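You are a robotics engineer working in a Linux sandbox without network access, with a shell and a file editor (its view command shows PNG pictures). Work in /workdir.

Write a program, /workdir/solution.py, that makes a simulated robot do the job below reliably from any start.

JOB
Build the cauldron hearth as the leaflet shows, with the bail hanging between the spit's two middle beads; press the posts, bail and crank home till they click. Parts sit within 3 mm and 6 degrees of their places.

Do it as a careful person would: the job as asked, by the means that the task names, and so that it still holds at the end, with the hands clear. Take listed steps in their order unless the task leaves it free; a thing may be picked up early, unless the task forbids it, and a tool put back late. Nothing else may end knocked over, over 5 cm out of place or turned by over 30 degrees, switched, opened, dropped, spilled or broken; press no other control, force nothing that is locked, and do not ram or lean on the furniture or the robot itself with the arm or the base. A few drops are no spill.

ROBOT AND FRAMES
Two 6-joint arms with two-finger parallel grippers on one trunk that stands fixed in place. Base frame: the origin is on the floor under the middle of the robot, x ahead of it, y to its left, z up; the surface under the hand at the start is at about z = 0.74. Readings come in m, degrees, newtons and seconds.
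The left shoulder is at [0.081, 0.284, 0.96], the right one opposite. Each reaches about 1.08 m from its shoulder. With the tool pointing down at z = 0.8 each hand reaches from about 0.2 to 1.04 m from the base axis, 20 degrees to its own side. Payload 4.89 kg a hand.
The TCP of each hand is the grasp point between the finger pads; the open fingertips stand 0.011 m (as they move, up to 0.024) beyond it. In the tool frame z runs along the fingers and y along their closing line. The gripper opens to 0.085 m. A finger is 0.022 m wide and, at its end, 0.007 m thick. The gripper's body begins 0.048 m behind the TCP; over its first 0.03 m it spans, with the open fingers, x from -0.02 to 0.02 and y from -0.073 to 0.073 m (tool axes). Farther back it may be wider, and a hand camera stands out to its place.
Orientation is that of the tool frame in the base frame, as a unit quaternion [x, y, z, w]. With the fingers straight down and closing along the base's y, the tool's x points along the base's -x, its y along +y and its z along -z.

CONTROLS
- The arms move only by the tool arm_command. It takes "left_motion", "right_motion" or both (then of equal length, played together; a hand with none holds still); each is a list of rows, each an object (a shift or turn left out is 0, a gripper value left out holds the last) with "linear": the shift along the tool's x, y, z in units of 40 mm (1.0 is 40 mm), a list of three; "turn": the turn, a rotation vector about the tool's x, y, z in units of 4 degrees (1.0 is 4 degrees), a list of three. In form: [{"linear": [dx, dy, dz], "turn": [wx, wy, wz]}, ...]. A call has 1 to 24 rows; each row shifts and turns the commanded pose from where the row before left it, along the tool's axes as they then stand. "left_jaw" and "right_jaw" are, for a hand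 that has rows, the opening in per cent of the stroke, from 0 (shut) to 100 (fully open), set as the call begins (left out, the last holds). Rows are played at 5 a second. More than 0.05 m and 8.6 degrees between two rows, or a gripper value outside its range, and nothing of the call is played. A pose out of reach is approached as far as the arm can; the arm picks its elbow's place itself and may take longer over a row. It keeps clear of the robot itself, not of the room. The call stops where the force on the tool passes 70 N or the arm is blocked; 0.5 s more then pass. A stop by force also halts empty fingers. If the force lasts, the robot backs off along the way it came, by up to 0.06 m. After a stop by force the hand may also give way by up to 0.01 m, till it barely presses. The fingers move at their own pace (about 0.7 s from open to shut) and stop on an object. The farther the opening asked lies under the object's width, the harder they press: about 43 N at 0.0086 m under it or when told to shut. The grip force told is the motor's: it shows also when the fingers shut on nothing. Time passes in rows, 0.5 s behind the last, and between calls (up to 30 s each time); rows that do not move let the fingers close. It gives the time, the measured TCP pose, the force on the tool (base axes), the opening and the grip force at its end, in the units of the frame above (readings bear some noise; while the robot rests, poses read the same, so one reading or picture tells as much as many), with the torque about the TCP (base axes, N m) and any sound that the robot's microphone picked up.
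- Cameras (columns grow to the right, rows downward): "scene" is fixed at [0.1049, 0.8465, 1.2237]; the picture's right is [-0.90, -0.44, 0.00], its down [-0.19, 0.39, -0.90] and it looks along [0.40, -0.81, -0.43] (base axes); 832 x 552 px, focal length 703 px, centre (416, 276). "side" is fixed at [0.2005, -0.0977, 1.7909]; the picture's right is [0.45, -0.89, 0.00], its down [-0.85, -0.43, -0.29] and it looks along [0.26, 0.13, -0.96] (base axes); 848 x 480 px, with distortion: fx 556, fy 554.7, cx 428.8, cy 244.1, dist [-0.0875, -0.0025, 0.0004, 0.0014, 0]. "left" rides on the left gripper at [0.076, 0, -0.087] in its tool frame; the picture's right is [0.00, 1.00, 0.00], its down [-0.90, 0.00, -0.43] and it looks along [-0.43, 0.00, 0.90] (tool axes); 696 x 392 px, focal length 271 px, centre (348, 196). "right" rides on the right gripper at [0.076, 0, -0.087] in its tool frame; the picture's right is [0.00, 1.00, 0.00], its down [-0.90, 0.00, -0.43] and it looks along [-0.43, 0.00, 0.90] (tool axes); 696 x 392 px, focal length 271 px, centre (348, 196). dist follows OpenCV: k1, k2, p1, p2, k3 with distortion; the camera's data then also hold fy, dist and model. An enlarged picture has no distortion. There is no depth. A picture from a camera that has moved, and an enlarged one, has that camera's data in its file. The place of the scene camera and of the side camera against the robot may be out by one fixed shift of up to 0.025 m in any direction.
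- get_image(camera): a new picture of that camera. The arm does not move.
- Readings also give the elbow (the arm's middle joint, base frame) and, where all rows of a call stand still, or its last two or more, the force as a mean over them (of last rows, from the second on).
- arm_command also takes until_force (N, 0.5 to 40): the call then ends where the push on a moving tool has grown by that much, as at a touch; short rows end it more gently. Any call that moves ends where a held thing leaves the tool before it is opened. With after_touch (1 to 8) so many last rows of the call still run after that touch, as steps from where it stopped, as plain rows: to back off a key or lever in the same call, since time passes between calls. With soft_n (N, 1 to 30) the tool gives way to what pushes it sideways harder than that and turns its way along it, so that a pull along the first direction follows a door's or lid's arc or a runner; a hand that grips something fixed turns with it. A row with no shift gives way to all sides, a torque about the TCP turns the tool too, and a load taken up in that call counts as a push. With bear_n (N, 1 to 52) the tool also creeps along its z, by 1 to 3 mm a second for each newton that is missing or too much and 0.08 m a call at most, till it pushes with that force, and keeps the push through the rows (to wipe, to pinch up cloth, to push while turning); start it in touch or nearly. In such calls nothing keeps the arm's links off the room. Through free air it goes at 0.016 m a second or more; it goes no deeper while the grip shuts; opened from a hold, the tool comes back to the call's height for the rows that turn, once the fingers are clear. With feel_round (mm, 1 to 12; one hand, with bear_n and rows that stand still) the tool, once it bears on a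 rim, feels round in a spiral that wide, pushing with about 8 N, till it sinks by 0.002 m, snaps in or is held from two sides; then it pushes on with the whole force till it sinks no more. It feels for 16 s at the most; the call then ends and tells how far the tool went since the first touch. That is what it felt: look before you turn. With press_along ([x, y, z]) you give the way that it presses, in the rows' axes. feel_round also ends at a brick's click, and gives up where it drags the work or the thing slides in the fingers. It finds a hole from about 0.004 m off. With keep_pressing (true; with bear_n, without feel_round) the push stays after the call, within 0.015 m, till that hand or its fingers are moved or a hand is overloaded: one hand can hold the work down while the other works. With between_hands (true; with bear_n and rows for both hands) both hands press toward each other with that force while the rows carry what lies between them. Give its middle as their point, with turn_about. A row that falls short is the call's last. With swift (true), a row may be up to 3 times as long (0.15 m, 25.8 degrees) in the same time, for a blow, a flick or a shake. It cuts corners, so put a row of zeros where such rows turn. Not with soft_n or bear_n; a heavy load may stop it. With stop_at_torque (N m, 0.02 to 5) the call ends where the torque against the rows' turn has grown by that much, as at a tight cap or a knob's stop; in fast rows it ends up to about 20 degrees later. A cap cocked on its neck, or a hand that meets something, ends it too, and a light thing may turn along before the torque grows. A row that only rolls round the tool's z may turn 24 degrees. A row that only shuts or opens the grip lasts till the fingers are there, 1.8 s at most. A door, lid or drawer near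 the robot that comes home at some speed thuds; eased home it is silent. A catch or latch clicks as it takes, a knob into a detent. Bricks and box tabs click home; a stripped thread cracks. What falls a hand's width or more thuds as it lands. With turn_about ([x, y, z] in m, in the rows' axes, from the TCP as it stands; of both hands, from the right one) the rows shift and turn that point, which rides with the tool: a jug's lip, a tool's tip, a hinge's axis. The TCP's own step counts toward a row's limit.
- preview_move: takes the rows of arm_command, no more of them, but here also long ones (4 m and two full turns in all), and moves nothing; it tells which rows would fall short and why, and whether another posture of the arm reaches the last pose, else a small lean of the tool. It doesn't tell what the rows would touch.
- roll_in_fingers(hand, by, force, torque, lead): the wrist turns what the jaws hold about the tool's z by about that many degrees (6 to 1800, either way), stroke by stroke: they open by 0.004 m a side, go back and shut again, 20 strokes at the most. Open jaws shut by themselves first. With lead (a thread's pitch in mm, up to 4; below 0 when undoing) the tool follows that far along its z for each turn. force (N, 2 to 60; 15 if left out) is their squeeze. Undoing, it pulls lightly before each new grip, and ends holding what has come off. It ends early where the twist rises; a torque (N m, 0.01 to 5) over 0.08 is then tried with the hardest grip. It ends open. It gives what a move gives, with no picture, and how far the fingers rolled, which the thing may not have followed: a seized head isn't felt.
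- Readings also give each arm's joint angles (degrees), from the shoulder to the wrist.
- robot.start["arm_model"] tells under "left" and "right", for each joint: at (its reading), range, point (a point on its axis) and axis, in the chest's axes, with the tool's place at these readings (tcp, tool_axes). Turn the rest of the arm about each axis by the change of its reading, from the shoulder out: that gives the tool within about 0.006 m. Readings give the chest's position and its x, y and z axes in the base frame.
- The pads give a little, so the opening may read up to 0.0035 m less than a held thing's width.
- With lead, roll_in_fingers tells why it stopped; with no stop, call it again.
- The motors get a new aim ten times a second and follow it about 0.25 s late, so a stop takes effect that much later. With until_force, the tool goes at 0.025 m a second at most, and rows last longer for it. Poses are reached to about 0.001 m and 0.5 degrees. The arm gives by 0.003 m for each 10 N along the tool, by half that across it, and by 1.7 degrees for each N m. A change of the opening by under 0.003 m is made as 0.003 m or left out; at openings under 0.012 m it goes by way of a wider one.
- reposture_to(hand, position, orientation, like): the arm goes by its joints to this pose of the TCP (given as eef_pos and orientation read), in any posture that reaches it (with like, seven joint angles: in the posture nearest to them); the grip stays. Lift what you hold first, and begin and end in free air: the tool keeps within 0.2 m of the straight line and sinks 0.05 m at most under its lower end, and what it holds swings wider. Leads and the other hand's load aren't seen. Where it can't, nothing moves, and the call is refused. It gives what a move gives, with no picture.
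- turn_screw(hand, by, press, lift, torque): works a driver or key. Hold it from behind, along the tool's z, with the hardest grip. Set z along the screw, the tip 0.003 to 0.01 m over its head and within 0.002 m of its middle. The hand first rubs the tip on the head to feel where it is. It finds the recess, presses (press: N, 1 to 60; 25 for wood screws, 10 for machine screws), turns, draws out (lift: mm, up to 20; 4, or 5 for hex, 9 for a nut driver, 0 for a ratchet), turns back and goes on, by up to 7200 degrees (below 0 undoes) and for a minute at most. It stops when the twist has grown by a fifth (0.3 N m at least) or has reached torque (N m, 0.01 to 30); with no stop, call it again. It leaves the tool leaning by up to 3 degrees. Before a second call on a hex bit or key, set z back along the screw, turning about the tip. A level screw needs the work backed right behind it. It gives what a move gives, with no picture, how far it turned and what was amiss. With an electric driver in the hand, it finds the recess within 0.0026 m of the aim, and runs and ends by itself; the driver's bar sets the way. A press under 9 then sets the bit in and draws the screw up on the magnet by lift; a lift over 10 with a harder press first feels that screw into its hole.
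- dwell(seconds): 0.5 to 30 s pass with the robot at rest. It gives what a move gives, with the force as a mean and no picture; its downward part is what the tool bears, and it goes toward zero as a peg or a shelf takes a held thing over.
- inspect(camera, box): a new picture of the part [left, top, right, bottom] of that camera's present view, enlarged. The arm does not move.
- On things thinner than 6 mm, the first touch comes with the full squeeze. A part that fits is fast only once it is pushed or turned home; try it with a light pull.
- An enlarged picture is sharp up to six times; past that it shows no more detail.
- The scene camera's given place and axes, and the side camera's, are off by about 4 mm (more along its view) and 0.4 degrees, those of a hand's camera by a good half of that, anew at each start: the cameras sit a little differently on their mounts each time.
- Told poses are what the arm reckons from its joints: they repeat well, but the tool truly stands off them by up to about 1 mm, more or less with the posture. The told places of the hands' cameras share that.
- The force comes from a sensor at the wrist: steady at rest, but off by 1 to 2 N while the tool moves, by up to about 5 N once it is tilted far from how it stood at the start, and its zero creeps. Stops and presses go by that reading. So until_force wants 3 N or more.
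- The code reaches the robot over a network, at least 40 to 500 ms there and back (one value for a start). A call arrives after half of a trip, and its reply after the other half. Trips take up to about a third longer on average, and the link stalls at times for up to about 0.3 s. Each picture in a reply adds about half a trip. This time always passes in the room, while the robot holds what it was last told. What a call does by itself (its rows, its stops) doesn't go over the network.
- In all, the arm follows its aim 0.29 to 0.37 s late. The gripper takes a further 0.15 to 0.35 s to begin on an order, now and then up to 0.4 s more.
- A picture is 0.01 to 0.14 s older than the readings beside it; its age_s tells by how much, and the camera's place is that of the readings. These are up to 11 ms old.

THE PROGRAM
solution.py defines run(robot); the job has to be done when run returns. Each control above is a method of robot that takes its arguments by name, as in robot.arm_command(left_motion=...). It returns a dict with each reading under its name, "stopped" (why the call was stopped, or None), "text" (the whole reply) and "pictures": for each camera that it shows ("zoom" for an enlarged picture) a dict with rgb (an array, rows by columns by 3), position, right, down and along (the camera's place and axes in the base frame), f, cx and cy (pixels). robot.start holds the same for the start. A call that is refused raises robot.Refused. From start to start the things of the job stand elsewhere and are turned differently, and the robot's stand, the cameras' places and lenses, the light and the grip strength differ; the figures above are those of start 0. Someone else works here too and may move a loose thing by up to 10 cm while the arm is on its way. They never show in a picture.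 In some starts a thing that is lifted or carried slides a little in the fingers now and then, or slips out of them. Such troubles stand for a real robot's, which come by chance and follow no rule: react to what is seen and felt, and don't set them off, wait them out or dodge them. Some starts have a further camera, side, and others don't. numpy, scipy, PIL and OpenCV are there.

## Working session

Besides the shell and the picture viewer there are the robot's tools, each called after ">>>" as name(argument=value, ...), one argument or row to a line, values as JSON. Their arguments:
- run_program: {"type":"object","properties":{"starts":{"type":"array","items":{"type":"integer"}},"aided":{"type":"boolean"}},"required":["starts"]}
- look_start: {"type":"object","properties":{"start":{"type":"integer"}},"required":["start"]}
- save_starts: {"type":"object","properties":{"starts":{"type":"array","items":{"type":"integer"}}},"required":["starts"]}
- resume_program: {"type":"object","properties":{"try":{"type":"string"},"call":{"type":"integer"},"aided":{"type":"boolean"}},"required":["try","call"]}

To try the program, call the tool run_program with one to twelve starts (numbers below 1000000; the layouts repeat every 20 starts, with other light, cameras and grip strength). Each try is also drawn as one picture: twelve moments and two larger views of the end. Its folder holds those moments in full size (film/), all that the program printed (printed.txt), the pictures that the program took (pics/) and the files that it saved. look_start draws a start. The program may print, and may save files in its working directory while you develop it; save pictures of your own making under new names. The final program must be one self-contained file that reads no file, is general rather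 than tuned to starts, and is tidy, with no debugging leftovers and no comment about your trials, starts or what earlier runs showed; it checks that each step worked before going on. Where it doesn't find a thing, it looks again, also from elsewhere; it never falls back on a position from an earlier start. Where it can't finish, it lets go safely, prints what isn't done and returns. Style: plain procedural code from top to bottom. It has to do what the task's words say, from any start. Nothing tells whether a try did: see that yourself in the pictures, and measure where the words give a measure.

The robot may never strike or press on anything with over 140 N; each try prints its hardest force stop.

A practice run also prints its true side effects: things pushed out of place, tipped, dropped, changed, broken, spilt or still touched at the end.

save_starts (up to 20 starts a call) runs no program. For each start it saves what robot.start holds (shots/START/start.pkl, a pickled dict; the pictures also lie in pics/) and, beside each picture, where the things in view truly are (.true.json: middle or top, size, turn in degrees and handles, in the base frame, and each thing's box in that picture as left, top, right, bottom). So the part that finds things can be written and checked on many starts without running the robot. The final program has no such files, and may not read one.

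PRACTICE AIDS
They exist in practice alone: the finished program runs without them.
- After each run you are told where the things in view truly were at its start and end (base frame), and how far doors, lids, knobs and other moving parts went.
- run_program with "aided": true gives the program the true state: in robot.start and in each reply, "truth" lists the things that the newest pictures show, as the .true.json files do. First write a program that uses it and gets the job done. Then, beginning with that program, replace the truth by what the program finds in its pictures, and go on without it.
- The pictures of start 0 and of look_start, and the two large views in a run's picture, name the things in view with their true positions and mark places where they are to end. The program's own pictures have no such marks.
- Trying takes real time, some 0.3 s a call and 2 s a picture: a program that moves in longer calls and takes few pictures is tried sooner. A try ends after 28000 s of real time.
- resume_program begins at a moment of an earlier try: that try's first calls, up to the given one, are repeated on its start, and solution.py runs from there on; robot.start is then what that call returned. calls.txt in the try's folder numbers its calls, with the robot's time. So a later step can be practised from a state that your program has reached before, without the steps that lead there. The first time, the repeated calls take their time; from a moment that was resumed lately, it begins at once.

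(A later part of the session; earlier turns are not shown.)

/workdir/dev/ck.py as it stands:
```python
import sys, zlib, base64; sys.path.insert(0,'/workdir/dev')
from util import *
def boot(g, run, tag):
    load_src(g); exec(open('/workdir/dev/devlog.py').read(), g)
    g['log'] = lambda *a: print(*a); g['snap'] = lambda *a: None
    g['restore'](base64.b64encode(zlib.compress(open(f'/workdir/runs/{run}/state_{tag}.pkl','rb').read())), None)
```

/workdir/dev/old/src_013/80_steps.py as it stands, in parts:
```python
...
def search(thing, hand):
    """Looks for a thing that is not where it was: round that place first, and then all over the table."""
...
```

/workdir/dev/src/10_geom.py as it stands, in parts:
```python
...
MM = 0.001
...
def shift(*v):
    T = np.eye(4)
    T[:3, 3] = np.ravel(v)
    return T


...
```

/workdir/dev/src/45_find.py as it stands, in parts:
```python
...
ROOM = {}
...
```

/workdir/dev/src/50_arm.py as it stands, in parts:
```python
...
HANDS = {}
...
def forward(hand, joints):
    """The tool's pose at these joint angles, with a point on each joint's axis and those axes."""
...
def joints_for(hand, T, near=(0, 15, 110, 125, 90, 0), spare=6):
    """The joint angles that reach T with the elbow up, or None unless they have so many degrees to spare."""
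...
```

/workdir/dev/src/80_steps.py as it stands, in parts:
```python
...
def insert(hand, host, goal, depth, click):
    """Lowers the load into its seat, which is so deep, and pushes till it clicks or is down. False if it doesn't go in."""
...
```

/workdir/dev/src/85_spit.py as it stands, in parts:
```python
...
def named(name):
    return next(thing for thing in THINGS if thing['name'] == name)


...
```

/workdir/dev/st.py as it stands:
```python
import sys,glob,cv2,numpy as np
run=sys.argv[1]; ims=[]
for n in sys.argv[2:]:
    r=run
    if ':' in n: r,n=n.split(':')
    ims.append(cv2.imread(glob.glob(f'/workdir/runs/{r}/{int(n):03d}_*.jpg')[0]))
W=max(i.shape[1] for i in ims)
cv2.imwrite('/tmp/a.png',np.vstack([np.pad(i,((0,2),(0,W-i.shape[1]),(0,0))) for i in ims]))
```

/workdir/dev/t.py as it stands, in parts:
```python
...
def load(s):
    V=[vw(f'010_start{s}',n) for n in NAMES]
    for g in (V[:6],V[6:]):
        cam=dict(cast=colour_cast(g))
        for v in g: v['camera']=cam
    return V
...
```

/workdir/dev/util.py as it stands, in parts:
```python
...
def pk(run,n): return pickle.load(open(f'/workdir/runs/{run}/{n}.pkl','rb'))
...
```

```bash
cd /workdir/runs; for s in 0 12 13 14; do echo "== $s"; grep -E "STEP|\] in |worked|TROUBLE|STOP|closed|SITS" 022_start$s/log.txt | cut -c1-130 | sed 's/\[[0-9]*s c\([0-9]*\)\]/\1/' | awk '/STEP/{printf "\n%s %s: ",$1,$3; next} /closed/{printf "w%s ",$3; next} / in /{split($0,a,"["); split(a[2],b,"]"); split(b[1],c," "); printf "in %s ",c[3]; next} /worked/{split($0,a,"["); split(a[2],b,"]"); split(b[1],c," "); printf "WK %s ",c[3]; next} /SITS/{split($0,a,"["); printf "sits[%s ",a[2]; next} {printf "!%s! ",substr($0,1,70)}' | cut -c1-420; echo; done
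```

```text
== 0

46 light: w0.0356 in -0. sits[-0.1 -0.1  0.1 -0.1 -0.3  1.3] 
74 stone: w0.0216 in 0.7 sits[-0.2  0.6  0.4  2.5 -0.1 -0.8] 
102 stone: w0.0216 in 0.5 sits[ 0.   0.2  0.2 -0.2  0.4  0.2] 
131 stone: w0.0216 in 0.4 sits[ 0.1  0.7  0.3  1.2 -3.4  2.6] 
159 stone: w0.0211 in 6.5 WK 0.5 sits[ 0.2  0.2  0.2  0.5 -2.6  2.5] 
192 stone: w0.0211 in 0.6 sits[-0.3 -0.2  0.1 -1.1 -1.6 -3.1] 
224 headstone: w0.006 in 0.1 sits[ 0.3  0.   0.  -0.1  0.  -0.2] 
250 broom: w0.0048 in 0.6 sits[-0.4  0.2  0.  -0.1 -0.1  0.2] 
277 pumpkin: w0.0272 in 0.4 sits[ 0.2  0.2  0.1  0.  -0.2  0.1] 
304 pumpkin: w0.0272 in  in  !351 TROUBLE there is no grip for the pumpkin ['    plan = plan_for(thi! !381 TROUBLE there is no grip for the pumpkin ['    plan = plan_for(thi! !411 TROUBLE there is no grip for the pumpkin ['    plan = plan_for(thi! !441 TROUBLE there is no grip for the pumpkin ['    plan = plan_for(thi! 

== 12

48 light: w0.0358 in 0. sits[-0.1 -0.1  0.  -0.2 -0.2  0.5] 
76 stone: w0.0218 in 6.9 WK 1.6 sits[-0.3  0.6  0.1  0.7  3.2  0.8] 
114 stone: w0.0218 in 0.3 sits[ 0.1  0.3  0.2  1.3 -0.4 -1. ] 
142 stone: w0.0218 in 0.4 sits[ 0.2 -0.2  0.1  1.3 -1.1  0.3] 
168 stone: w0.0211 in 8.9 WK 2.5 sits[-0.2 -0.4  0.   3.1  5.2  0.5] 
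214 stone: w0.0218 in 0.1 sits[ 0.1  0.1  0.  -4.8 -3.2  1.6] 
240 headstone: w0.0061 in -0.1 sits[-0.1 -0.2 -0.1 -0.3 -0.1 -0.5] 
267 broom: w0.0048 in 0.9 sits[-0.1  0.1  0.3 -0.   0.   4.9] 
297 pumpkin: w0.0272 in 5.8 WK -0. sits[-0.5  0.6  0.2  1.1  0.6  3.6] 
327 pumpkin: w0.0269 in 5.3 WK 0.3 sits[-0.3  0.5  0.1  1.   1.1 -0.2] 
359 post: w0.0061 in 9.9 WK 1.7 sits[ 0.  -0.   0.1  0.1  0.1  1.2] 
393 post: w0.0061 in 1.5 sits[ 0.1  0.1  0.2 -0.1  0.1  0.4] 
425 plug: w0.0141 in -0.6 sits[-0.6 -0.6 -0.5 -0.2  0.  -0.7] 
454 bail: w0.0029 in 7.6 in 1.4 sits[ 0.   0.  -0.3  0.4  0.3  0.3] 
496 spit: w0.0029 sits[-0.4 -0.2 -0.2 -0.2  0.3 -0. ] sits[-0.1 -1.   0.2  0.1  0.5  0. ] 
550 big: w0.0109 sits[-0.   0.6  0.2  0.3  1.6  0.2] sits[-0.3 -2.1  0.3  0.5  2.5 -0.6] sits[-0.4 -0.8  0.2  0.3  1.9  0.3] sits[ 0.2  1.3 -0.4  0.7  0.5  0.3] 
645 little: w0.0109 sits[-0.1 -0.9  0.1  0.3  1.9 -0. ] sits[ 0.1  0.6 -0.3 -0.8  0.3  1.4] 
709 crank: w0.0307 sits[-0.2  0.9  0.1  0.5  3.7  0.3] sits[ 0.3  0.3  0.   0.3 -2.1 -0.7] sits[-0.2  0.3  0.2  0.5  3.  -0. ] sits[ 0.   0.3 -0.1  0.2  1.5  0. ] 

== 13

52 light: w0.036 in 0.5 sits[ 0.2 -0.1  0.  -0.2 -0.2 -0.7] 
79 stone: w0.0216 in 4.3 sits[ 0.1  0.5 -0.   0.9 -1.3  2.8] 
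120 stone: w0.0216 in 0. sits[0.1 0.4 0.  0.1 0.  0.9] 
159 stone: w0.0216 in 0.5 sits[ 0.4 -0.2 -0.1  0.9  0.8  0.8] 
185 stone: w0.0216 in 0.3 sits[-0.3 -0.7 -0.4 -4.5  0.3 -2. ] 
211 stone: w0.0211 in -0.4 sits[-0.4  1.3  0.5  8.1  1.5 -2.3] 
244 headstone: w0.006 in -0.1 sits[-0.1 -0.1 -0.1 -0.3 -0.1  0.3] 
272 broom: w0.0048 in 1.4 sits[ 0.1  0.5  1.   0.7  0.4 -5.3] 
298 pumpkin: w0.0268 in 0.2 sits[-0.1  0.4  0.1  1.3  0.5 -4. ] 
325 pumpkin: w0.0276 in 0.4 sits[ 0.   0.3  0.2  1.2  0.4 -0.5] 
352 post: w0.006 in 9.5 WK 9.8 in 1.3 sits[ 0.  -0.   0.1  0.2  0.2 -0.2] 
398 post: w0.006 in 1.2 sits[ 0.1  0.2 -0.1  0.1  0.1  1. ] 
428 plug: w0.0139 in -0.4 sits[-0.   0.1 -0.4 -0.4 -0.1  0. ] 
458 bail: w0.0029 in 1.5 sits[-0.1  0.   0.1 -0.   0.2 -0.2] 
487 spit: w0.0032 sits[-0.3 -0.1 -0.1 -0.1  0.4 -0.1] sits[ 0.4 -0.8  0.2  0.1  3.4  0.1] 
544 big: w0.0108 sits[0.3 0.7 0.2 0.1 4.6 0.1] sits[-0.1 -0.6 -0.2  0.7 -0.4 -0.1] 
605 little: w0.01 in  in  w0.0103 sits[ 0.2 -0.9  0.2  0.1  4.4 -0.1] sits[-0.3  0.8  0.4  1.1  3.7  0.6] 
708 crank: w0.0312 sits[ 0.3  1.1  0.2  0.1  4.7 -0. ] sits[-0.2 -0.1  0.4  0.1  4.3 -0.2] sits[0.3 0.8 0.2 0.1 3.4 0.1] sits[-0.1  0.1 -0.2 -0.1 -0.8  0.3] 

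== 14

57 light: w0.0359 in 0.3 sits[-0.3  0.2  0.  -0.1 -0.1  0.5] 
82 stone: w0.0215 in -0. sits[ 0.5  0.3 -0.   1.5 -1.3 -2.6] 
112 stone: w0.0211 in 0.3 sits[ 0.3  0.2  0.1  0.9 -2.  -1.6] 
143 stone: w0.0207 in 0.5 sits[-0.3 -0.1  0.1  0.8 -0.2  0.4] 
167 stone: in = w0.0215 in 1.2 sits[-0.3 -0.2  0.2  0.2 -0.1  2.8] 
244 stone: w0.0215 in 4.8 WK 0.2 sits[ 0.1  0.3 -0.   3.7 -3.2  1.5] 
278 headstone: w0.0059 in 9.4 WK -0.1 sits[ 0.3 -0.1 -0.1 -0.1  0.2 -0.3] 
306 broom: w0.0047 in 1.2 sits[-0.2  0.5  1.7  0.5  0.4 -2.4] 
335 pumpkin: w0.0273 in 0.3 sits[-0.6  0.4  0.2  1.2  0.7 -0.3] 
367 pumpkin: w0.0273 in 5.6 WK 0.8 sits[-0.7  0.6  0.2  1.   0.9 -0.1] 
401 post: w0.0059 in 1.2 sits[ 0.  -0.   0.2 -0.1  0.1  0.7] 
431 post: w0.0059 !458 TROUBLE the right hand does not get to its place ['    ~~~~~~^^^^^! in 7.5 WK 1.3 sits[ 0.   0.2 -0.   0.1  0.1  0.8] 
515 plug: w0.014 in -0.3 sits[ 0.6 -0.1 -0.4 -0.2 -0.2  1.7] 
539 bail: w0.0027 in 1.2 sits[-0.2  0.3  0.4  0.5  0.3  0. ] 
567 spit: w0.0031 in  in  w0.0027 in ' in ' w0.0031 in ' in  in  
```

```bash
cd /workdir/runs; awk '/STEP spit/{f=1} f' 022_start14/log.txt | grep -v "refit \(pumpkin\|plug\|post\|broom\|stone\|big\|little\|crank\|headstone\|bail\)" | cut -c1-260 | head -60; echo; awk '/c431/{f=1} f' 022_start14/log.txt | head -12 | cut -c1-260
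```

```text
[963s c567] STEP spit with the cauldron
[985s c576] refit spit 0.83 0.5 moved [-0.063  0.172 -0.037] tilt 90.2 1
[987s c577] grip spit left cost 1.17 tilt 16 [ 0.307 -0.078  0.778]
[994s c581] closed 0.0031 [-0.71 -0.25  0.64] [ 0.339 -0.025 -0.29 ]
[995s c582]    STOP stopped in row 6 (left hand): the held thing left the tool; the commanded pose is now the measured one
[995s c582] TROUBLE the left hand was stopped: stopped in row 6 (left hand): the held thing left the tool; the commanded pose is now the measured one ['    ~~~~~^^^^^^^^^^^^^', '  File "solution.py", line 865, in sweep', '    raise Trouble(f\'the {hand["name"]
[1045s c615] refit cauldron 0.59 0.42 moved [0.143 0.045 0.002] tilt 0.1 7
[1045s c615] refit spit 0.82 0.79 moved [-0.039 -0.079  0.025] tilt 90.2 1
[1073s c623] refit spit 0.81 0.51 moved [0.079 0.303 0.001] tilt 90.0 1
[1075s c624] grip spit left cost 1.16 tilt 15 [ 0.307 -0.077  0.778]
[1082s c628] closed 0.0027 [-0.43 -0.41  0.51] [-0.268 -0.599 -0.291]
[1088s c632] measure_ spit [0.92 0.87] [0.82 0.69] part [ 0.8 -0.1 -0.3 -0.1 -0.2  0. ] host [ 0.5 -0.2 -1.4  0.2  0.  -0. ]
[1096s c636] TROUBLE the left hand does not get to its place ['    ~~~~~~^^^^^^^^^', '  File "solution.py", line 879, in settle', '    raise Trouble(f\'the {hand["name"]} hand does not get to its place\')']
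[1145s c668] refit cauldron 0.6 0.44 moved [-0.56   0.111 -0.006] tilt 0.1 7
[1172s c675] measure_ spit [0.91 0.89] [0.81 0.68] part [-0.1 -0.1  0.2 -0.2 -0.1  0.1] host [ 0.7 -0.1 -1.1  0.1  0.  -0.1]
[1179s c679] TROUBLE the left hand does not get to its place ['    ~~~~~~^^^^^^^^^', '  File "solution.py", line 879, in settle', '    raise Trouble(f\'the {hand["name"]} hand does not get to its place\')']
[1251s c722] refit cauldron 0.55 0.43 moved [-0.692  0.147  0.024] tilt 0.1 7
[1251s c722] refit spit 0.92 0.7 moved [ 2.848 -1.537  0.282] tilt 90.1 1
[1276s c729] refit spit 0.84 0.51 moved [-0.187  0.111  0.48 ] tilt 89.8 1
[1278s c730] grip spit left cost 1.24 tilt 15 [0.433 0.404 0.769]
[1284s c734] closed 0.0031 [ 1.33 -1.24  1.39] [ 0.298  0.322 -0.204]
[1306s c743] measure_ spit [0.9  0.91] [0.82 0.66] part [ 0.8 -0.8 -1.   0.5 -0.1 -0.1] host [ 0.6 -0.5 -1.   0.1  0.  -0.1]
[1313s c747] TROUBLE the left hand does not get to its place ['    ~~~~~~^^^^^^^^^', '  File "solution.py", line 879, in settle', '    raise Trouble(f\'the {hand["name"]} hand does not get to its place\')']
[1366s c782] refit cauldron 0.6 0.43 moved [-0.553  0.543 -0.041] tilt 0.2 7
[1383s c783]    STOP heard: thud / stopped in row 12 (left hand): the held thing left the tool; the commanded pose is now the measured one
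[1383s c783] TROUBLE the left hand was stopped: stopped in row 12 (left hand): the held thing left the tool; the commanded pose is now the measured one ['    ~~~~~^^^^^^^^^^^^^^^^^^^^^^', '  File "solution.py", line 865, in sweep', '    raise Trouble(f\'the {h

[722s c431] sits_ post [0.86 0.68] [0.89 0.94] part [ 0.2 -0.1 -0.8 -0.1 -0.   0.7] host [ 0.2 -0.1 -1.  -0.  -0.1  0. ]
[722s c431] SITS post [ 0.  -0.   0.2 -0.1  0.1  0.7]
[722s c431] CHECKPOINT s11
[722s c431] STEP post
[737s c438] refit post 0.74 0.45 moved [ 0.701 -0.06  -0.051] tilt 0.1 1
[740s c439] grip post right cost 0.05 tilt 0 [ 0.52  -0.134  0.892]
[746s c443] closed 0.0059 [-0.3  -0.45  0.83] [ 0.37  -0.118  0.105]
[755s c450] measure_ post [0.77 0.51] [0.75 0.77] part [ 2.2 -1.8 -4.1 -0.8 -0.4  1.1] host [-0.3 -0.   0.2 -0.  -0.1 -0.1]
[760s c455] measure_ post [0.75 0.77] [0.73 0.92] part [ 2.1 -1.1 -4.3 -0.5 -0.8  0.3] host [-0.1  0.2 -0.5  0.1 -0.1  0.1]
[764s c458] TROUBLE the right hand does not get to its place ['    ~~~~~~^^^^^^^^^^^^^^^^^^^^^^^', '  File "solution.py", line 879, in settle', '    raise Trouble(f\'the {hand["name"]} hand does not get to its place\')']
[814s c492] refit plug 0.66 0.42 moved [ 0.131  0.04  -0.005] tilt 0.0 15
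[814s c492] refit cauldron 0.78 0.47 moved [0.046 0.104 0.006] tilt 0.1 1
```

```bash
cd /workdir/runs; awk '/c304\]/{f=1} f' 022_start0/log.txt | grep -v "refit \(plug\|post\|broom\|stone\|big\|little\|crank\|headstone\|bail\|spit\|cauldron\)" | cut -c1-260 | head -14; echo; awk '/STEP little/{f=1} f' 022_start13/log.txt | grep -v "  push" | cut -c1-260 | head -50; echo; awk '/c167\]/{f=1} f' 022_start14/log.txt | head -8 | cut -c1-260;  grep found 022_start14/log.txt | head
```

```text
[500s c304] sits_ pumpkin [0.93 0.89] [0.78 0.92] part [ 0.2  0.2  0.3  0.  -0.2  0.1] host [-0.  -0.   0.2  0.  -0.   0. ]
[500s c304] SITS pumpkin [ 0.2  0.2  0.1  0.  -0.2  0.1]
[500s c304] CHECKPOINT s9
[500s c304] STEP pumpkin
[511s c311] refit pumpkin 0.95 0.4 moved [ 0.293 -0.61  -0.92 ] tilt 0.7 1
[514s c312] grip pumpkin left cost 1.69 tilt 13 [0.306 0.387 0.774]
[520s c316] closed 0.0272 [ 0.61 -0.19  0.86] [ 0.028 -0.412  0.029]
[524s c318]    STOP stopped in row 5 (left hand): the held thing left the tool; the commanded pose is now the measured one
[524s c318] TROUBLE the left hand was stopped: stopped in row 5 (left hand): the held thing left the tool; the commanded pose is now the measured one ['    ~~~~~^^^^^^^^^^^^^^^^^^^^^^', '  File "solution.py", line 865, in sweep', '    raise Trouble(f\'the {han
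[571s c351] refit pumpkin 0.09 0.0 moved [ 1.357 -9.481  1.312] tilt 0.0 1
[571s c351] found pumpkin [0.398 0.321 0.766] 137
[571s c351] TROUBLE there is no grip for the pumpkin ['    plan = plan_for(thing, goals, hands)', '  File "solution.py", line 1336, in plan_for', '    raise Trouble(f\'there is no grip for the {thing["name"]}\')']
[639s c381] refit pumpkin 0.83 0.55 moved [ 0.071 -0.26   0.021] tilt 136.8 1
[639s c381] TROUBLE there is no grip for the pumpkin ['    plan = plan_for(thing, goals, hands)', '  File "solution.py", line 1336, in plan_for', '    raise Trouble(f\'there is no grip for the {thing["name"]}\')']

[985s c605] STEP little gear
[992s c609] refit little gear 0.65 0.42 moved [0.356 0.085 0.31 ] tilt 0.8 14
[998s c610] grip little gear right cost 5.05 tilt 33 [ 0.248 -0.072  0.777]
[1005s c614] closed 0.01 [-0.79  1.74 -0.25] [-0.467  0.564 -0.135]
[1014s c617]    STOP stopped in row 7 (right hand): the held thing left the tool; the commanded pose is now the measured one
[1014s c617] TROUBLE the right hand was stopped: stopped in row 7 (right hand): the held thing left the tool; the commanded pose is now the measured one ['    ~~~~~^^^^^^^^^^^^^^^^^^^^^^', '  File "solution.py", line 865, in sweep', '    raise Trouble(f\'the {
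[1060s c649] refit crank 0.81 0.49 moved [-0.895  0.304 -0.926] tilt 81.4 1
[1060s c649] refit little gear 0.14 0.08 moved [-3.47  -1.991  2.205] tilt 99.5 14
[1060s c649] found little gear [ 0.325 -0.139  0.746] 0
[1074s c654] refit little gear 0.69 0.43 moved [ 0.292 -0.132 -0.013] tilt 0.3 1
[1082s c656] grip little gear right cost 5.2 tilt 34 [ 0.329 -0.142  0.776]
[1088s c660] closed 0.0103 [-1.27 -0.86 -0.42] [-0.292  0.159 -0.127]
[1106s c668] measure_ little gear [0.57 0.62] [0.74 0.64] part [ 0.2 -0.   1.6  0.  -0.   0. ] host [ 0.8 -0.3  0.1  0.1  0.  -0.2]
[1111s c673] measure_ little gear [0.59 0.57] [0.69 0.64] part [-0.2 -0.   0.1 -0.  -0.  -0. ] host [-0.1 -0.8  0.2  0.1 -0.1  0. ]
[1117s c677] measure_ little gear [0.6  0.58] [0.74 0.61] part [-0.5 -0.   0.   0.   0.   0. ] host [-0.3  0.7 -0.1  0.1 -0.1 -0. ]
[1117s c677] threaded 4.8
[1168s c706] sits_ spit [0.87 0.9 ] [0.78 0.6 ] part [ 0.2 -0.1  0.7  0.1  4.4 -0.1] host [-0.1  1.   0.5  0.1  0.  -0.1]
[1168s c706] SITS spit [ 0.2 -0.9  0.2  0.1  4.4 -0.1]
[1168s c708] sits_ little gear [0.76 0.6 ] [0.98 0.9 ] part [-0.4  0.8  1.2  1.2  3.7  0.5] host [ 0.1  0.   1.   0.1  0.  -0.1]
[1168s c708] SITS little gear [-0.3  0.8  0.4  1.1  3.7  0.6]
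[1168s c708] ON SPIT little gear -0.8 0.0 True
[1168s c708] CHECKPOINT s17
[1168s c708] STEP crank
[1176s c712] refit crank 0.58 0.47 moved [-0.062 -0.393  2.162] tilt 84.4 49
[1191s c716] grip crank right cost 6.16 tilt 8 [ 0.225 -0.193  0.771]
[1197s c720] closed 0.0312 [ 0.15  0.2  -0.3 ] [-0.037 -0.49  -0.107]
[1213s c727] measure_ crank [0.8  0.63] [0.75 0.54] part [-2.3 -1.  -2.9 -9.5 -2.8  7.3] host [ 0.  -0.3  0.1  0.1 -0.  -0. ]
[1217s c732] measure_ crank [0.8  0.71] [0.79 0.52] part [ 0.2 -0.1  0.2 -0.4 -1.9 -0.3] host [ 0.3 -0.1  0.4  0.1  0.  -0. ]
[1223s c737] measure_ crank [0.8  0.41] [0.82 0.57] part [ 0.1 -0.1  0.   0.2 -1.8  0. ] host [0.5 0.3 0.9 0.1 0.1 0. ]
[1223s c737] threaded 5.0
[1248s c751]    SOUND heard: snap ['stopped', 'text', 'time_s', 'heard', 'pictures']
[1271s c764] sits_ spit [0.87 0.89] [0.69 0.62] part [ 0.1  1.4  0.9  0.2  4.7 -0.3] host [-0.3  0.4  0.7  0.   0.1 -0.2]
[1271s c764] SITS spit [ 0.3  1.1  0.2  0.1  4.7 -0. ]
[1271s c766] sits_ crank [0.79 0.72] [0.94 0.92] part [ 0.2 -0.   0.6  0.3  4.3 -0.2] host [ 0.5  0.1  0.5  0.1  0.  -0.1]
[1271s c766] SITS crank [-0.2 -0.1  0.4  0.1  4.3 -0.2]
[1271s c766] ON SPIT crank 0.1 40.7 True
[1286s c772] hub 0.0137 [0.02 0.24 0.19]
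[1300s c781] sits_ spit [0.87 0.92] [0.79 0.61] part [0.5 0.6 0.6 0.2 3.4 0.1] host [ 0.1 -0.1  0.4  0.   0.   0. ]
[1300s c781] SITS spit [0.3 0.8 0.2 0.1 3.4 0.1]
[1300s c783] sits_ crank [0.77 0.68] [0.94 0.9 ] part [ 0.1  0.1  0.7  0.1 -0.8  0.3] host [ 0.1 -0.   1.2  0.2  0.1  0.1]
[1300s c783] SITS crank [-0.1  0.1 -0.2 -0.1 -0.8  0.3]
[1300s c783] ON SPIT crank -0.1 0.8 True
[1300s c783] CHECKPOINT s18

[298s c167] sits_ stone [0.88 0.79] [0.96 0.94] part [-0.  -0.  -0.8  0.8 -0.3  0.4] host [ 0.3  0.1 -0.9  0.  -0.1  0. ]
[298s c167] SITS stone [-0.3 -0.1  0.1  0.8 -0.2  0.4]
[298s c167] CHECKPOINT s4
[298s c167] STEP stone
[309s c174] refit stone 0.12 0.03 moved [-2.341 -0.832 -0.004] tilt 0.0 1
[309s c174] TROUBLE the stone is not where it was ["    hand = take(thing, [host['pose'] @ goal for goal in goals], list(HANDS.values()))", '  File "solution.py", line 1381, in take', '    raise Trouble(f\'the {thing["name"]} is not where it was\')']
[359s c209] refit pumpkin 0.91 0.62 moved [0.002 0.045 0.002] tilt 0.1 1
[359s c209] refit pumpkin 0.89 0.64 moved [-0.123 -0.011  0.065] tilt 0.7 1
[359s c209] found stone [0.311 0.293 0.746] 0
```

```bash
cd /workdir/runs/022_start14; ls | grep -v "jpg\|pkl" | head; sed -n '455,459p;632,637p' calls.txt | cut -c1-420; cut -c1-250 printed.txt | head -12
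```

```text
calls.txt
film
film.png
log.txt
pics
printed.txt
solution.py
455 760.1 s inspect
456 761.9 s arm_command
457 763.2 s arm_command
458 764.5 s arm_command
459 765.5 s arm_command
632 1088.8 s inspect
633 1092.9 s arm_command
634 1093.8 s arm_command
635 1094.8 s arm_command
636 1095.7 s arm_command
637 1096.6 s arm_command
Trying again, as the stone is not where it was.
Trying again, as the right hand does not get to its place.
Trying again, as the left hand was stopped: stopped in row 6 (left hand): the held thing left the tool; the commanded pose is now the measured one.
Trying again, as the left hand does not get to its place.
Trying again, as the left hand does not get to its place.
Trying again, as the left hand does not get to its place.
Stopped, as the left hand was stopped: stopped in row 12 (left hand): the held thing left the tool; the commanded pose is now the measured one. Not done: spit with the cauldron, big gear, little gear, crank.
```

```bash
cd /workdir; ls runs/022_start14 | grep "jpg" | grep -i "post\|spit" | tr '\n' ' '; cat dev/util.py | head -60
```

```text
043_refit_post.jpg 044_measure_post.jpg 045_measure_post.jpg 046_sits_post.jpg 047_refit_post.jpg 048_measure_post.jpg 049_measure_post.jpg 050_measure_post.jpg 051_measure_post.jpg 052_sits_post.jpg 061_refit_spit.jpg 062_refit_spit.jpg 063_measure_spit.jpg 064_measure_spit.jpg 065_refit_spit.jpg 066_measure_spit.jpg import pickle, glob, os, sys, json
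import numpy as np, cv2
np.set_printoptions(precision=4,suppress=True,linewidth=170)
def load_src(g, upto='99'):
    for f in sorted(glob.glob('/workdir/dev/src/*.py')):
        if os.path.basename(f)[:2] <= upto:
            exec(compile(open(f).read(), f, 'exec'), g)
def pk(run,n): return pickle.load(open(f'/workdir/runs/{run}/{n}.pkl','rb'))
def rectify(view, T, xr, yr, px=0.2, grid=5, gamma=0.8):
    """picture of plane z=0 of T; x to the right, y up; ranges in mm"""
    xs=np.arange(xr[0],xr[1],px); ys=np.arange(yr[1],yr[0],-px)
    P=np.stack(list(np.meshgrid(xs,ys))+[np.zeros((len(ys),len(xs)))],-1)*1e-3
    M=np.linalg.inv(view['pose'])@T
    C=P@M[:3,:3].T+M[:3,3]
    uv=(C[...,:2]/C[...,2:]*view['f']+view['centre']).astype(np.float32)
    im=cv2.remap(view['rgb'],uv[...,0],uv[...,1],cv2.INTER_CUBIC)[...,::-1]
    im=(255*(im/255.)**gamma).astype(np.uint8)
    ov=im.copy()
    for x in np.arange(np.ceil(xr[0]/grid)*grid,xr[1],grid):
        u=int(round((x-xr[0])/px)); cv2.line(ov,(u,0),(u,im.shape[0]),(255,0,0),1)
    for y in np.arange(np.ceil(yr[0]/grid)*grid,yr[1],grid):
        v=int(round((yr[1]-y)/px)); cv2.line(ov,(0,v),(im.shape[1],v),(255,0,0),1)
    im=cv2.addWeighted(im,0.75,ov,0.25,0)
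    for x in np.arange(np.ceil(xr[0]/grid/2)*grid*2,xr[1],2*grid):
        cv2.putText(im,f'{x:g}',(int((x-xr[0])/px)+1,im.shape[0]-3),0,0.4,(255,0,0),1)
    for y in np.arange(np.ceil(yr[0]/grid/2)*grid*2,yr[1],2*grid):
        cv2.putText(im,f'{y:g}',(1,int((yr[1]-y)/px)-2),0,0.4,(255,0,0),1)
    return im
def tile(ims,cols,path='/tmp/a.png'):
    rows=[]
    for i in range(0,len(ims),cols):
        r=ims[i:i+cols]; H=max(a.shape[0] for a in r)
        rows.append(np.hstack([np.pad(a,((0,H-a.shape[0]+3),(0,3),(0,0))) for a in r]))
    W=max(r.shape[1] for r in rows)
    cv2.imwrite(path,np.vstack([np.pad(r,((0,0),(0,W-r.shape[1]),(0,0))) for r in rows]))
def overlay(g, view, bodies, scale=1, crop=False):
    im=(255*(view['rgb'][...,::-1]/255.)**0.8).astype(np.uint8)
    im=cv2.resize(im,None,fx=scale,fy=scale,interpolation=cv2.INTER_CUBIC)
    allp=[]
    for k,b in enumerate(bodies):
        loc,n=g['outline'](view,b['form'],b['pose'],[(o['form'],o['pose']) for o in bodies if o is not b],count=500)
        uv=(g['project'](view,g['apply'](b['pose'],loc))[0]+0.5)*scale-0.5
        if k==0: allp=uv
        for u,v in uv: cv2.circle(im,(int(round(u)),int(round(v))),0 if scale<2 else 1,[(255,0,0),(255,0,255),(0,160,0),(255,255,0)][k%4],-1)
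    if crop and len(allp):
        lo=np.maximum(allp.min(0)-25,0).astype(int); hi=(allp.max(0)+25).astype(int)
        im=im[lo[1]:hi[1],lo[0]:hi[0]]
    return im[::-1,::-1].copy()
def refine(g, maker, theta, sets, names=None, free=None, reach=0.6e-3, iters=3, cams=None, prior=1.0):
    """sets: list of (views, body, cameras); optimises theta (mm) jointly with the poses"""
    theta=dict(theta); keys=free or list(theta); t0=dict(theta)
    for it in range(iters):
        form=maker(**theta); E=np.r_[form['edges'],form['lines']]
        dE=[]
        for k in keys:
            f2=maker(**{**theta,k:theta[k]+0.01}); E2=np.r_[f2['edges'],f2['lines']]
            assert E2.shape==E.shape,k
            dE.append((E2-E)/0.01)
        nk=len(keys); Ht=np.eye(nk)/prior**2; gt=np.array([t0[k]-theta[k] for k in keys])/prior**2
        for views,b,cameras in sets:
```

```bash
cd /workdir; cat > /tmp/b.py <<'E'
import sys; sys.path.insert(0,'/workdir/dev')
from ck import *
boot(globals(),'022_start14','s14')
for n in ('049_measure_post','063_measure_spit'):
    d=pk('022_start14',n)
    for h in HANDS:
        print(n,h,d['hands'][h]['pose'][:3,3],d['hands'][h]['pose'][:3,2],joints_for(HANDS[h],d['hands'][h]['pose'],spare=-30))
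print(HANDS['left']['limits'])
print(named('cauldron')['pose'], ROOM['base']['pose'])
hand=HANDS['left']; d=pk('022_start14','063_measure_spit')
T=d['hands']['left']['pose']; S=d['poses'][0]
for z in (0,50,100):
    U=shift(S[:3,2]*z*MM-0.035*Z)@T
    j=joints_for(hand,U,spare=-30); print(z,U[:3,3],j, forward(hand,j)[1])
E
python3 /tmp/b.py; python3 dev/st.py 022_start14 48 49 63
```

```text
049_measure_post left [0.62 0.56 1.12] [ 0.006 -0.002 -1.   ] [-27.599   9.24   83.377  92.862  89.74  -27.837]
049_measure_post right [ 0.442 -0.056  0.916] [-0.004  0.008 -1.   ] [ 28.678  11.434 112.519 123.983  89.488  30.516]
063_measure_spit left [ 0.312 -0.216  0.871] [ 0.219  0.137 -0.966] [ 62.402  35.526  84.966 119.297 104.938 -86.322]
063_measure_spit right [ 0.62  -0.56   1.119] [ 0.    -0.002 -1.   ] [-27.445   9.397  83.222  92.676  90.101 -27.555]
[[-170.  170.]
 [ -95.  112.]
 [   2.  164.]
 [ -66.  273.]
 [-170.  170.]
 [-175.  175.]]
[[-0.513 -0.858  0.001  0.395]
 [ 0.858 -0.513 -0.001 -0.165]
 [ 0.001  0.     1.     0.746]
 [ 0.     0.     0.     1.   ]] [[ 1.     0.011  0.001  0.444]
 [-0.011  1.    -0.001  0.016]
 [-0.001  0.001  1.     0.762]
 [ 0.     0.     0.     1.   ]]
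0 [ 0.312 -0.216  0.836] [ 62.402  38.072  86.528 123.405 104.938 -86.322] [[ 0.06   0.42   0.96 ]
 [-0.062  0.356  0.96 ]
 [ 0.175  0.185  1.295]
 [ 0.325 -0.101  1.072]
 [ 0.212 -0.16   1.072]
 [ 0.281 -0.235  0.973]]
50 [ 0.269 -0.241  0.836] [ 66.525  39.585  83.464 120.757 104.813 -82.057] [[ 0.06   0.42   0.96 ]
 [-0.066  0.365  0.96 ]
 [ 0.162  0.169  1.288]
 [ 0.293 -0.132  1.074]
 [ 0.176 -0.183  1.074]
 [ 0.238 -0.261  0.973]]
100 [ 0.226 -0.267  0.836] [ 70.513  41.52   79.626 117.808 104.617 -77.939] [[ 0.06   0.42   0.96 ]
 [-0.07   0.374  0.96 ]
 [ 0.148  0.152  1.278]
 [ 0.26  -0.164  1.075]
 [ 0.14  -0.206  1.075]
 [ 0.195 -0.287  0.973]]
```

View /tmp/a.png

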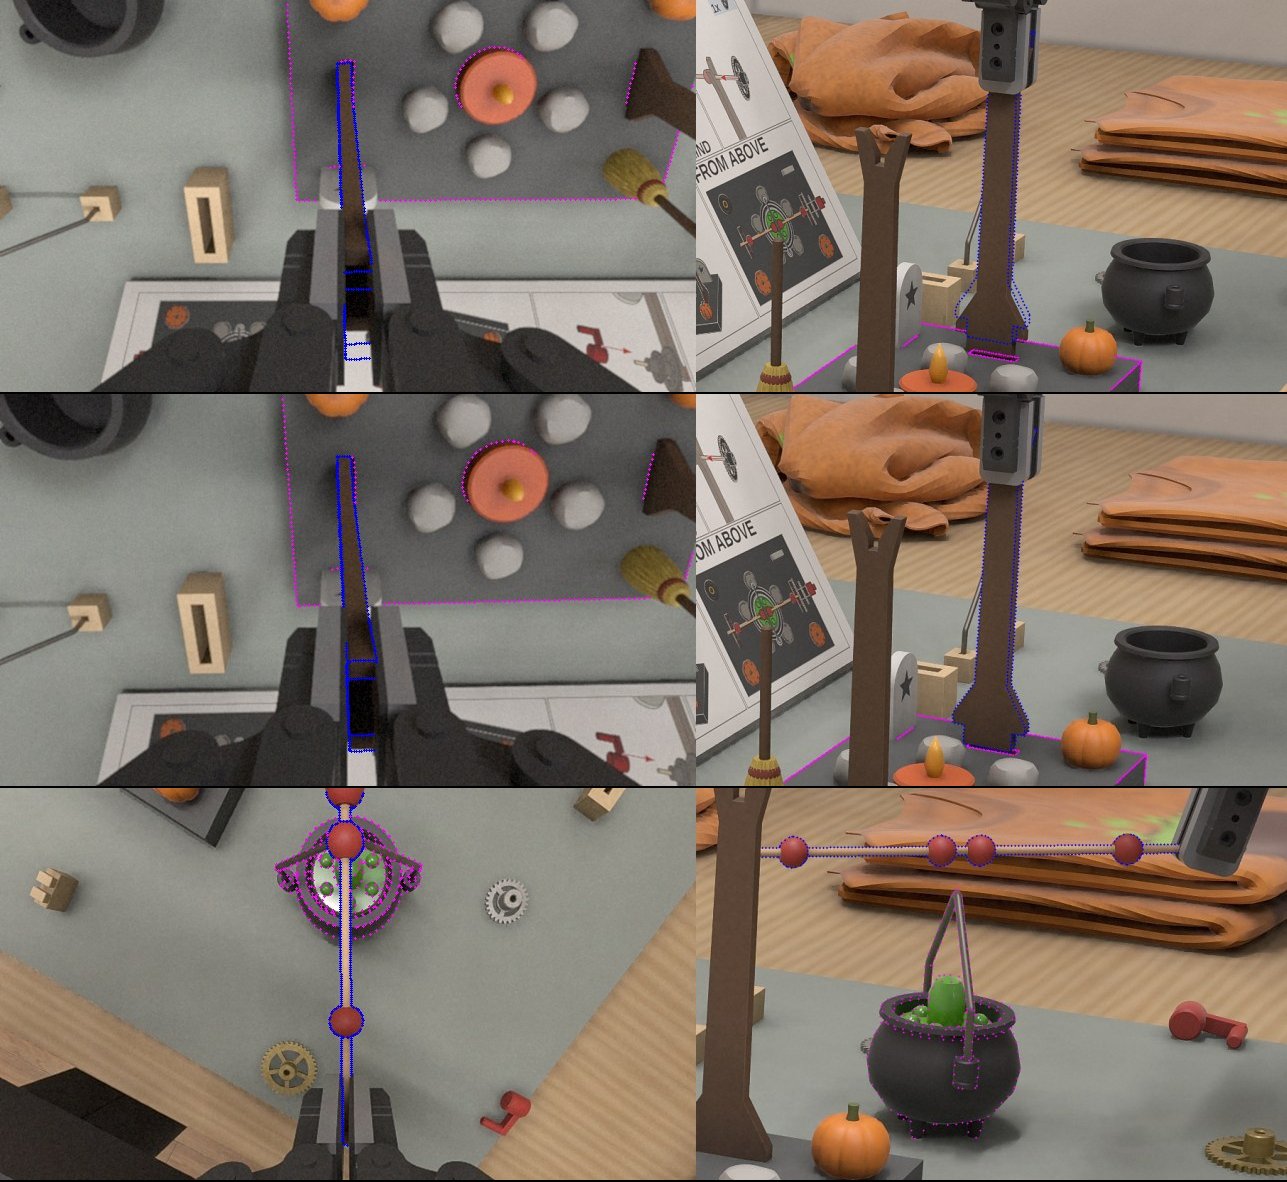

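```bash
cd /workdir; awk '/c458\]/{f=1} f' runs/022_start14/log.txt | grep -v refit | head -9 | cut -c1-200; echo; grep -h "measure_" runs/0{12,13,14,15,16,17,18,19,20,21,22}_*/log.txt | python3 -c "
import sys,re
import numpy as np
for l in sys.stdin:
    m=re.search(r'measure_ (.*?) \[.*part \[(.*?)\]',l)
    if m:
        v=np.array(m.group(2).split(),float)
        if np.linalg.norm(v[:3])>2.8 and 'stone' not in m.group(1): print(l[:150].strip())
" | head -40
```

```text
[764s c458] TROUBLE the right hand does not get to its place ['    ~~~~~~^^^^^^^^^^^^^^^^^^^^^^^', '  File "solution.py", line 879, in settle', '    raise Trouble(f\'the {hand["name"]} hand does not g
[835s c498] measure_ post [0.85 0.82] [0.72 0.95] part [-12.4   3.8   0.4   1.7   5.9  -1.1] host [ 0.7 -0.3  0.   0.2 -0.1  0. ]
[840s c503] measure_ post [0.76 0.77] [0.76 0.93] part [-0.1 -0.1 -0.7 -0.3 -0.   0.3] host [ 0.1  0.3 -0.5  0.1 -0.1  0.1]
[844s c505] in [ 0.1 -0.2  7.5 -0.2 -0.2 -0.1] [-0.3 -0.6 -0.1]
[847s c507]   leaned [ 6.6  6.8  9.5 -3.   3.1 -0.1]
[852s c508] worked [ 1.  -0.2  1.3  0.3 -0.4  0.2] [ 0.6 -0.7  2.9] 
[854s c509] bear 10 [ 1.5 -0.1  1.1  0.3 -0.4  0.4] [-0.01 -1.04  8.96] 
[856s c510] bear 15 [ 1.8 -0.1  0.9  0.3 -0.4  0.4] [-0.28 -0.85 14.32] 
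[859s c511]    SOUND heard: snap ['stopped', 'text', 'time_s', 'heard', 'pictures']

[534s c303] measure_ little gear [0.65 0.53] [0.9] part [ -0.4   2.1  -1.9 -12.1  -0.6   1. ] host [-1.5  1.9 -0.1  0.1 -0.  -0.1]
[787s c347] measure_ little gear [0.64 0.51] [0.91] part [ -0.7   3.5  -1.5 -11.8  -1.1   1.5] host [-1.3  2.4 -0.2  0.1 -0.  -0.1]
[794s c352] measure_ little gear [0.62 0.39] [0.59 0.88] part [0.2 2.7 1.7 4.4 1.7 0.5] host [ 4.2  3.3 -0.3  0.1 -0.   0. ]
[496s c236] measure_ spit [0.59 0.34] [0.03 0.1 ] part [-4.9 -0.8 -5.6  1.8  0.6 -3.2] host [-0.6 -0.3  0.1 -0.  -0.1  0.7]
[623s c349] measure_ little gear [0.61 0.63] [0.59 0.46] part [ 0.6  2.9  1.8  2.6 -0.  -3. ] host [ 0.5  0.3  0.1 -0.2  0.3  0. ]
[955s c526] measure_ crank [0.78 0.69] [0.55 0.55] part [-2.3 -1.  -1.6  0.3 -2.6  2.4] host [-1.4 -0.3 -1.   0.  -0.  -0. ]
[1213s c727] measure_ crank [0.8  0.63] [0.75 0.54] part [-2.3 -1.  -2.9 -9.5 -2.8  7.3] host [ 0.  -0.3  0.1  0.1 -0.  -0. ]
[755s c450] measure_ post [0.77 0.51] [0.75 0.77] part [ 2.2 -1.8 -4.1 -0.8 -0.4  1.1] host [-0.3 -0.   0.2 -0.  -0.1 -0.1]
[760s c455] measure_ post [0.75 0.77] [0.73 0.92] part [ 2.1 -1.1 -4.3 -0.5 -0.8  0.3] host [-0.1  0.2 -0.5  0.1 -0.1  0.1]
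[835s c498] measure_ post [0.85 0.82] [0.72 0.95] part [-12.4   3.8   0.4   1.7   5.9  -1.1] host [ 0.7 -0.3  0.   0.2 -0.1  0. ]
```

```bash
cd /workdir; for d in runs/*; do if [ -f $d/log.txt ]; then echo "$(basename $d) grips=$(grep -c 'closed' $d/log.txt) slips=$(grep 'STOP' $d/log.txt | grep -c 'left the tool') moved=$(grep 'TROUBLE' $d/log.txt | grep -c 'not where')"; fi; done | grep -v "grips=0 slips=0" | column -c 200; grep -l "left the tool" runs/*/printed.txt
```

```text
runs/022_start0/printed.txt
runs/022_start13/printed.txt
runs/022_start14/printed.txtbash: column: command not found
```

View /workdir/runs/022_start13/film.png

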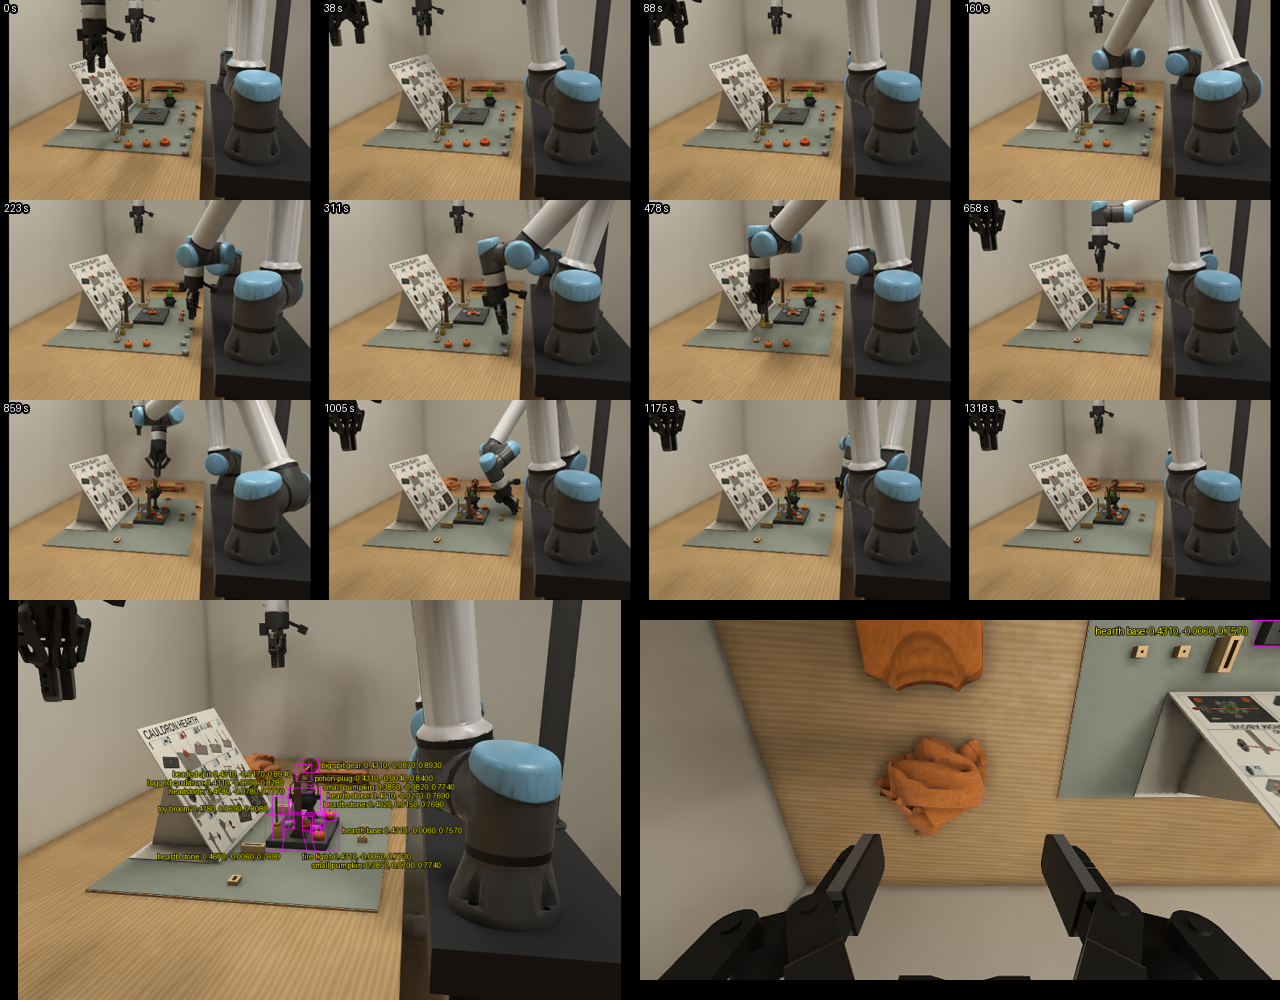

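```bash
cd /workdir; for d in runs/*; do if [ -f $d/log.txt ]; then echo -n "$(basename $d|sed s/start//) g$(grep -c 'closed' $d/log.txt)/s$(grep 'STOP' $d/log.txt | grep -c 'left the tool')/m$(grep 'TROUBLE' $d/log.txt | grep -c 'not where'); "; fi; done; echo; cat dev/t4.py; cat dev/mkr; python3 - <<'E'
import json
d=json.load(open('/workdir/shots/0/pics/'+[f for f in __import__('os').listdir('/workdir/shots/0/pics') if f.endswith('true.json')][0]))
print(type(d), str(d)[:900])
E
```

```text
011_0 g8/s0/m0; 011_3 g1/s0/m0; 011_5 g8/s0/m0; 012_1 g0/s0/m0; 013_2 g9/s0/m0; 013_5 g9/s0/m0; 013_6 g9/s0/m0; 014_2 g4/s0/m0; 014_3 g3/s0/m0; 014_7 g3/s0/m0; 014_9 g3/s0/m0; 015_3 g1/s0/m0; 016_2 g9/s0/m0; 016_3 g8/s0/m0; 016_7 g10/s0/m0; 016_9 g6/s0/m0; 017_3 g1/s0/m0; 018_3 g0/s0/m0; 019_3 g0/s0/m0; 020_3 g0/s0/m0; 021_3 g3/s0/m0; 022_0 g10/s1/m0; 022_10 g4/s0/m0; 022_11 g5/s0/m0; 022_12 g18/s0/m0; 022_13 g19/s1/m0; 022_14 g17/s2/m1; 
from util import *
load_src(globals()); import time
def log(*a): pass
class R: pass
def world(s):
    r=R(); r.start=pickle.load(open(f'/workdir/shots/{s}/start.pkl','rb')); connect(r)
    w=pickle.load(open(f'/tmp/w{s}.pkl','rb')); ROOM.clear()
    for k,v in w['room'].items(): ROOM[k]=dict(name=k,kind=KINDS[k],pose=v,on=None) if k in KINDS else v
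    THINGS[:]=[dict(name=name, kind=KINDS[name], pose=None, on=None) for name in KIT for _ in range(KIT[name])]
    for t,T in zip(THINGS,w['poses']): t['pose']=T
if __name__=='__main__':
  for s in map(int,sys.argv[1:]):
    world(s); base=ROOM['base']; out=[]
    for step in leaflet():
        hands=list(HANDS.values())
        if step[1] is fit_in:
            name,host,goal=step[2:5]; thing=nearest_loose(name,(host['pose']@goal)[:3,3]); goals=[host['pose']@goal@sp for sp in alike(name)]
        elif step[1] is hang: thing,host,goals=named('spit'),base,[base['pose']@AXLE]
        else:
            thing,host=named(step[0]),named('spit'); hands=[HANDS['right']]
            goals=[host['pose']@at(0,0,step[3])@turn(Z,180+a) for a in (range(-45,46,15) if len(step)>4 else range(0,360,15))]
        t0=time.time()
        try:
            p=plan_for(thing,goals,hands); r=f"{p['hand']['name'][0]}{p['cost']:.1f}"+('' if p['goals'] is goals else '*DETOUR')
        except Trouble: r='*NOGRIP'
        if '*' in r: r+=str((np.round(thing['pose'][2,:3],2),np.round(apply(inv(ROOM['mat']['pose']),middle_of(thing))*1e3)))
        out.append(thing['name'][:3]+':'+r+(f'({time.time()-t0:.0f}s)' if time.time()-t0>5 else ''))
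        thing['kind']=thing['kind'].get('bare',thing['kind']); move_thing(thing,goals[0]); thing['on']=host
        if step[1] is hang: move_thing(named('cauldron'),base['pose']@at(0,0,42.5))
    print(s,' '.join(out),flush=True)
#!/bin/bash
# mkr RUN TAG main.py : build with the state blob embedded
cd /workdir/dev
python3 - "$1" "$2" > /tmp/blob.py <<'P'
import sys,zlib,base64
b=open(f'/workdir/runs/{sys.argv[1]}/state_{sys.argv[2]}.pkl','rb').read()
print('BLOB = '+repr(base64.b64encode(zlib.compress(b,9)).decode()))
P
./mk /tmp/blob.py $3; grep "CHECKPOINT $2\$" ../runs/$1/log.txt; ls -la ../solution.py | cut -c20-45
<class 'dict'> {'time_s': 0.0, 'things': [{'name': 'hearth base', 'centre': [0.484, 0.038, 0.757], 'size': [0.2, 0.132, 0.023], 'yaw': -88.0, 'tilt': 0, 'foot_top_z': [0.746, 0.769], 'box': [371, 190, 494, 292]}, {'name': 'fire light', 'centre': [0.488, 0.402, 0.762], 'size': [0.036, 0.036, 0.033], 'yaw': 132.0, 'tilt': 22, 'foot_top_z': [0.737, 0.787], 'box': [265, 153, 283, 171]}, {'name': 'hearth stone', 'centre': [0.292, 0.185, 0.753], 'size': [0.022, 0.022, 0.015], 'yaw': -89.0, 'tilt': 0, 'foot_top_z': [0.746, 0.761], 'box': [311, 287, 323, 300]}, {'name': 'hearth stone', 'centre': [0.366, 0.327, 0.753], 'size': [0.022, 0.022, 0.015], 'yaw': 49.0, 'tilt': 0, 'foot_top_z': [0.746, 0.761], 'box': [267, 222, 278, 234]}, {'name': 'hearth stone', 'centre': [0.307, 0.343, 0.753], 'size': [0.022, 0.022, 0.015], 'yaw': -4.0, 'tilt': 0, 'foot_top_z': [0.746, 0.761], 'box': [243, 245, 256, 257]}, {'name': 
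```

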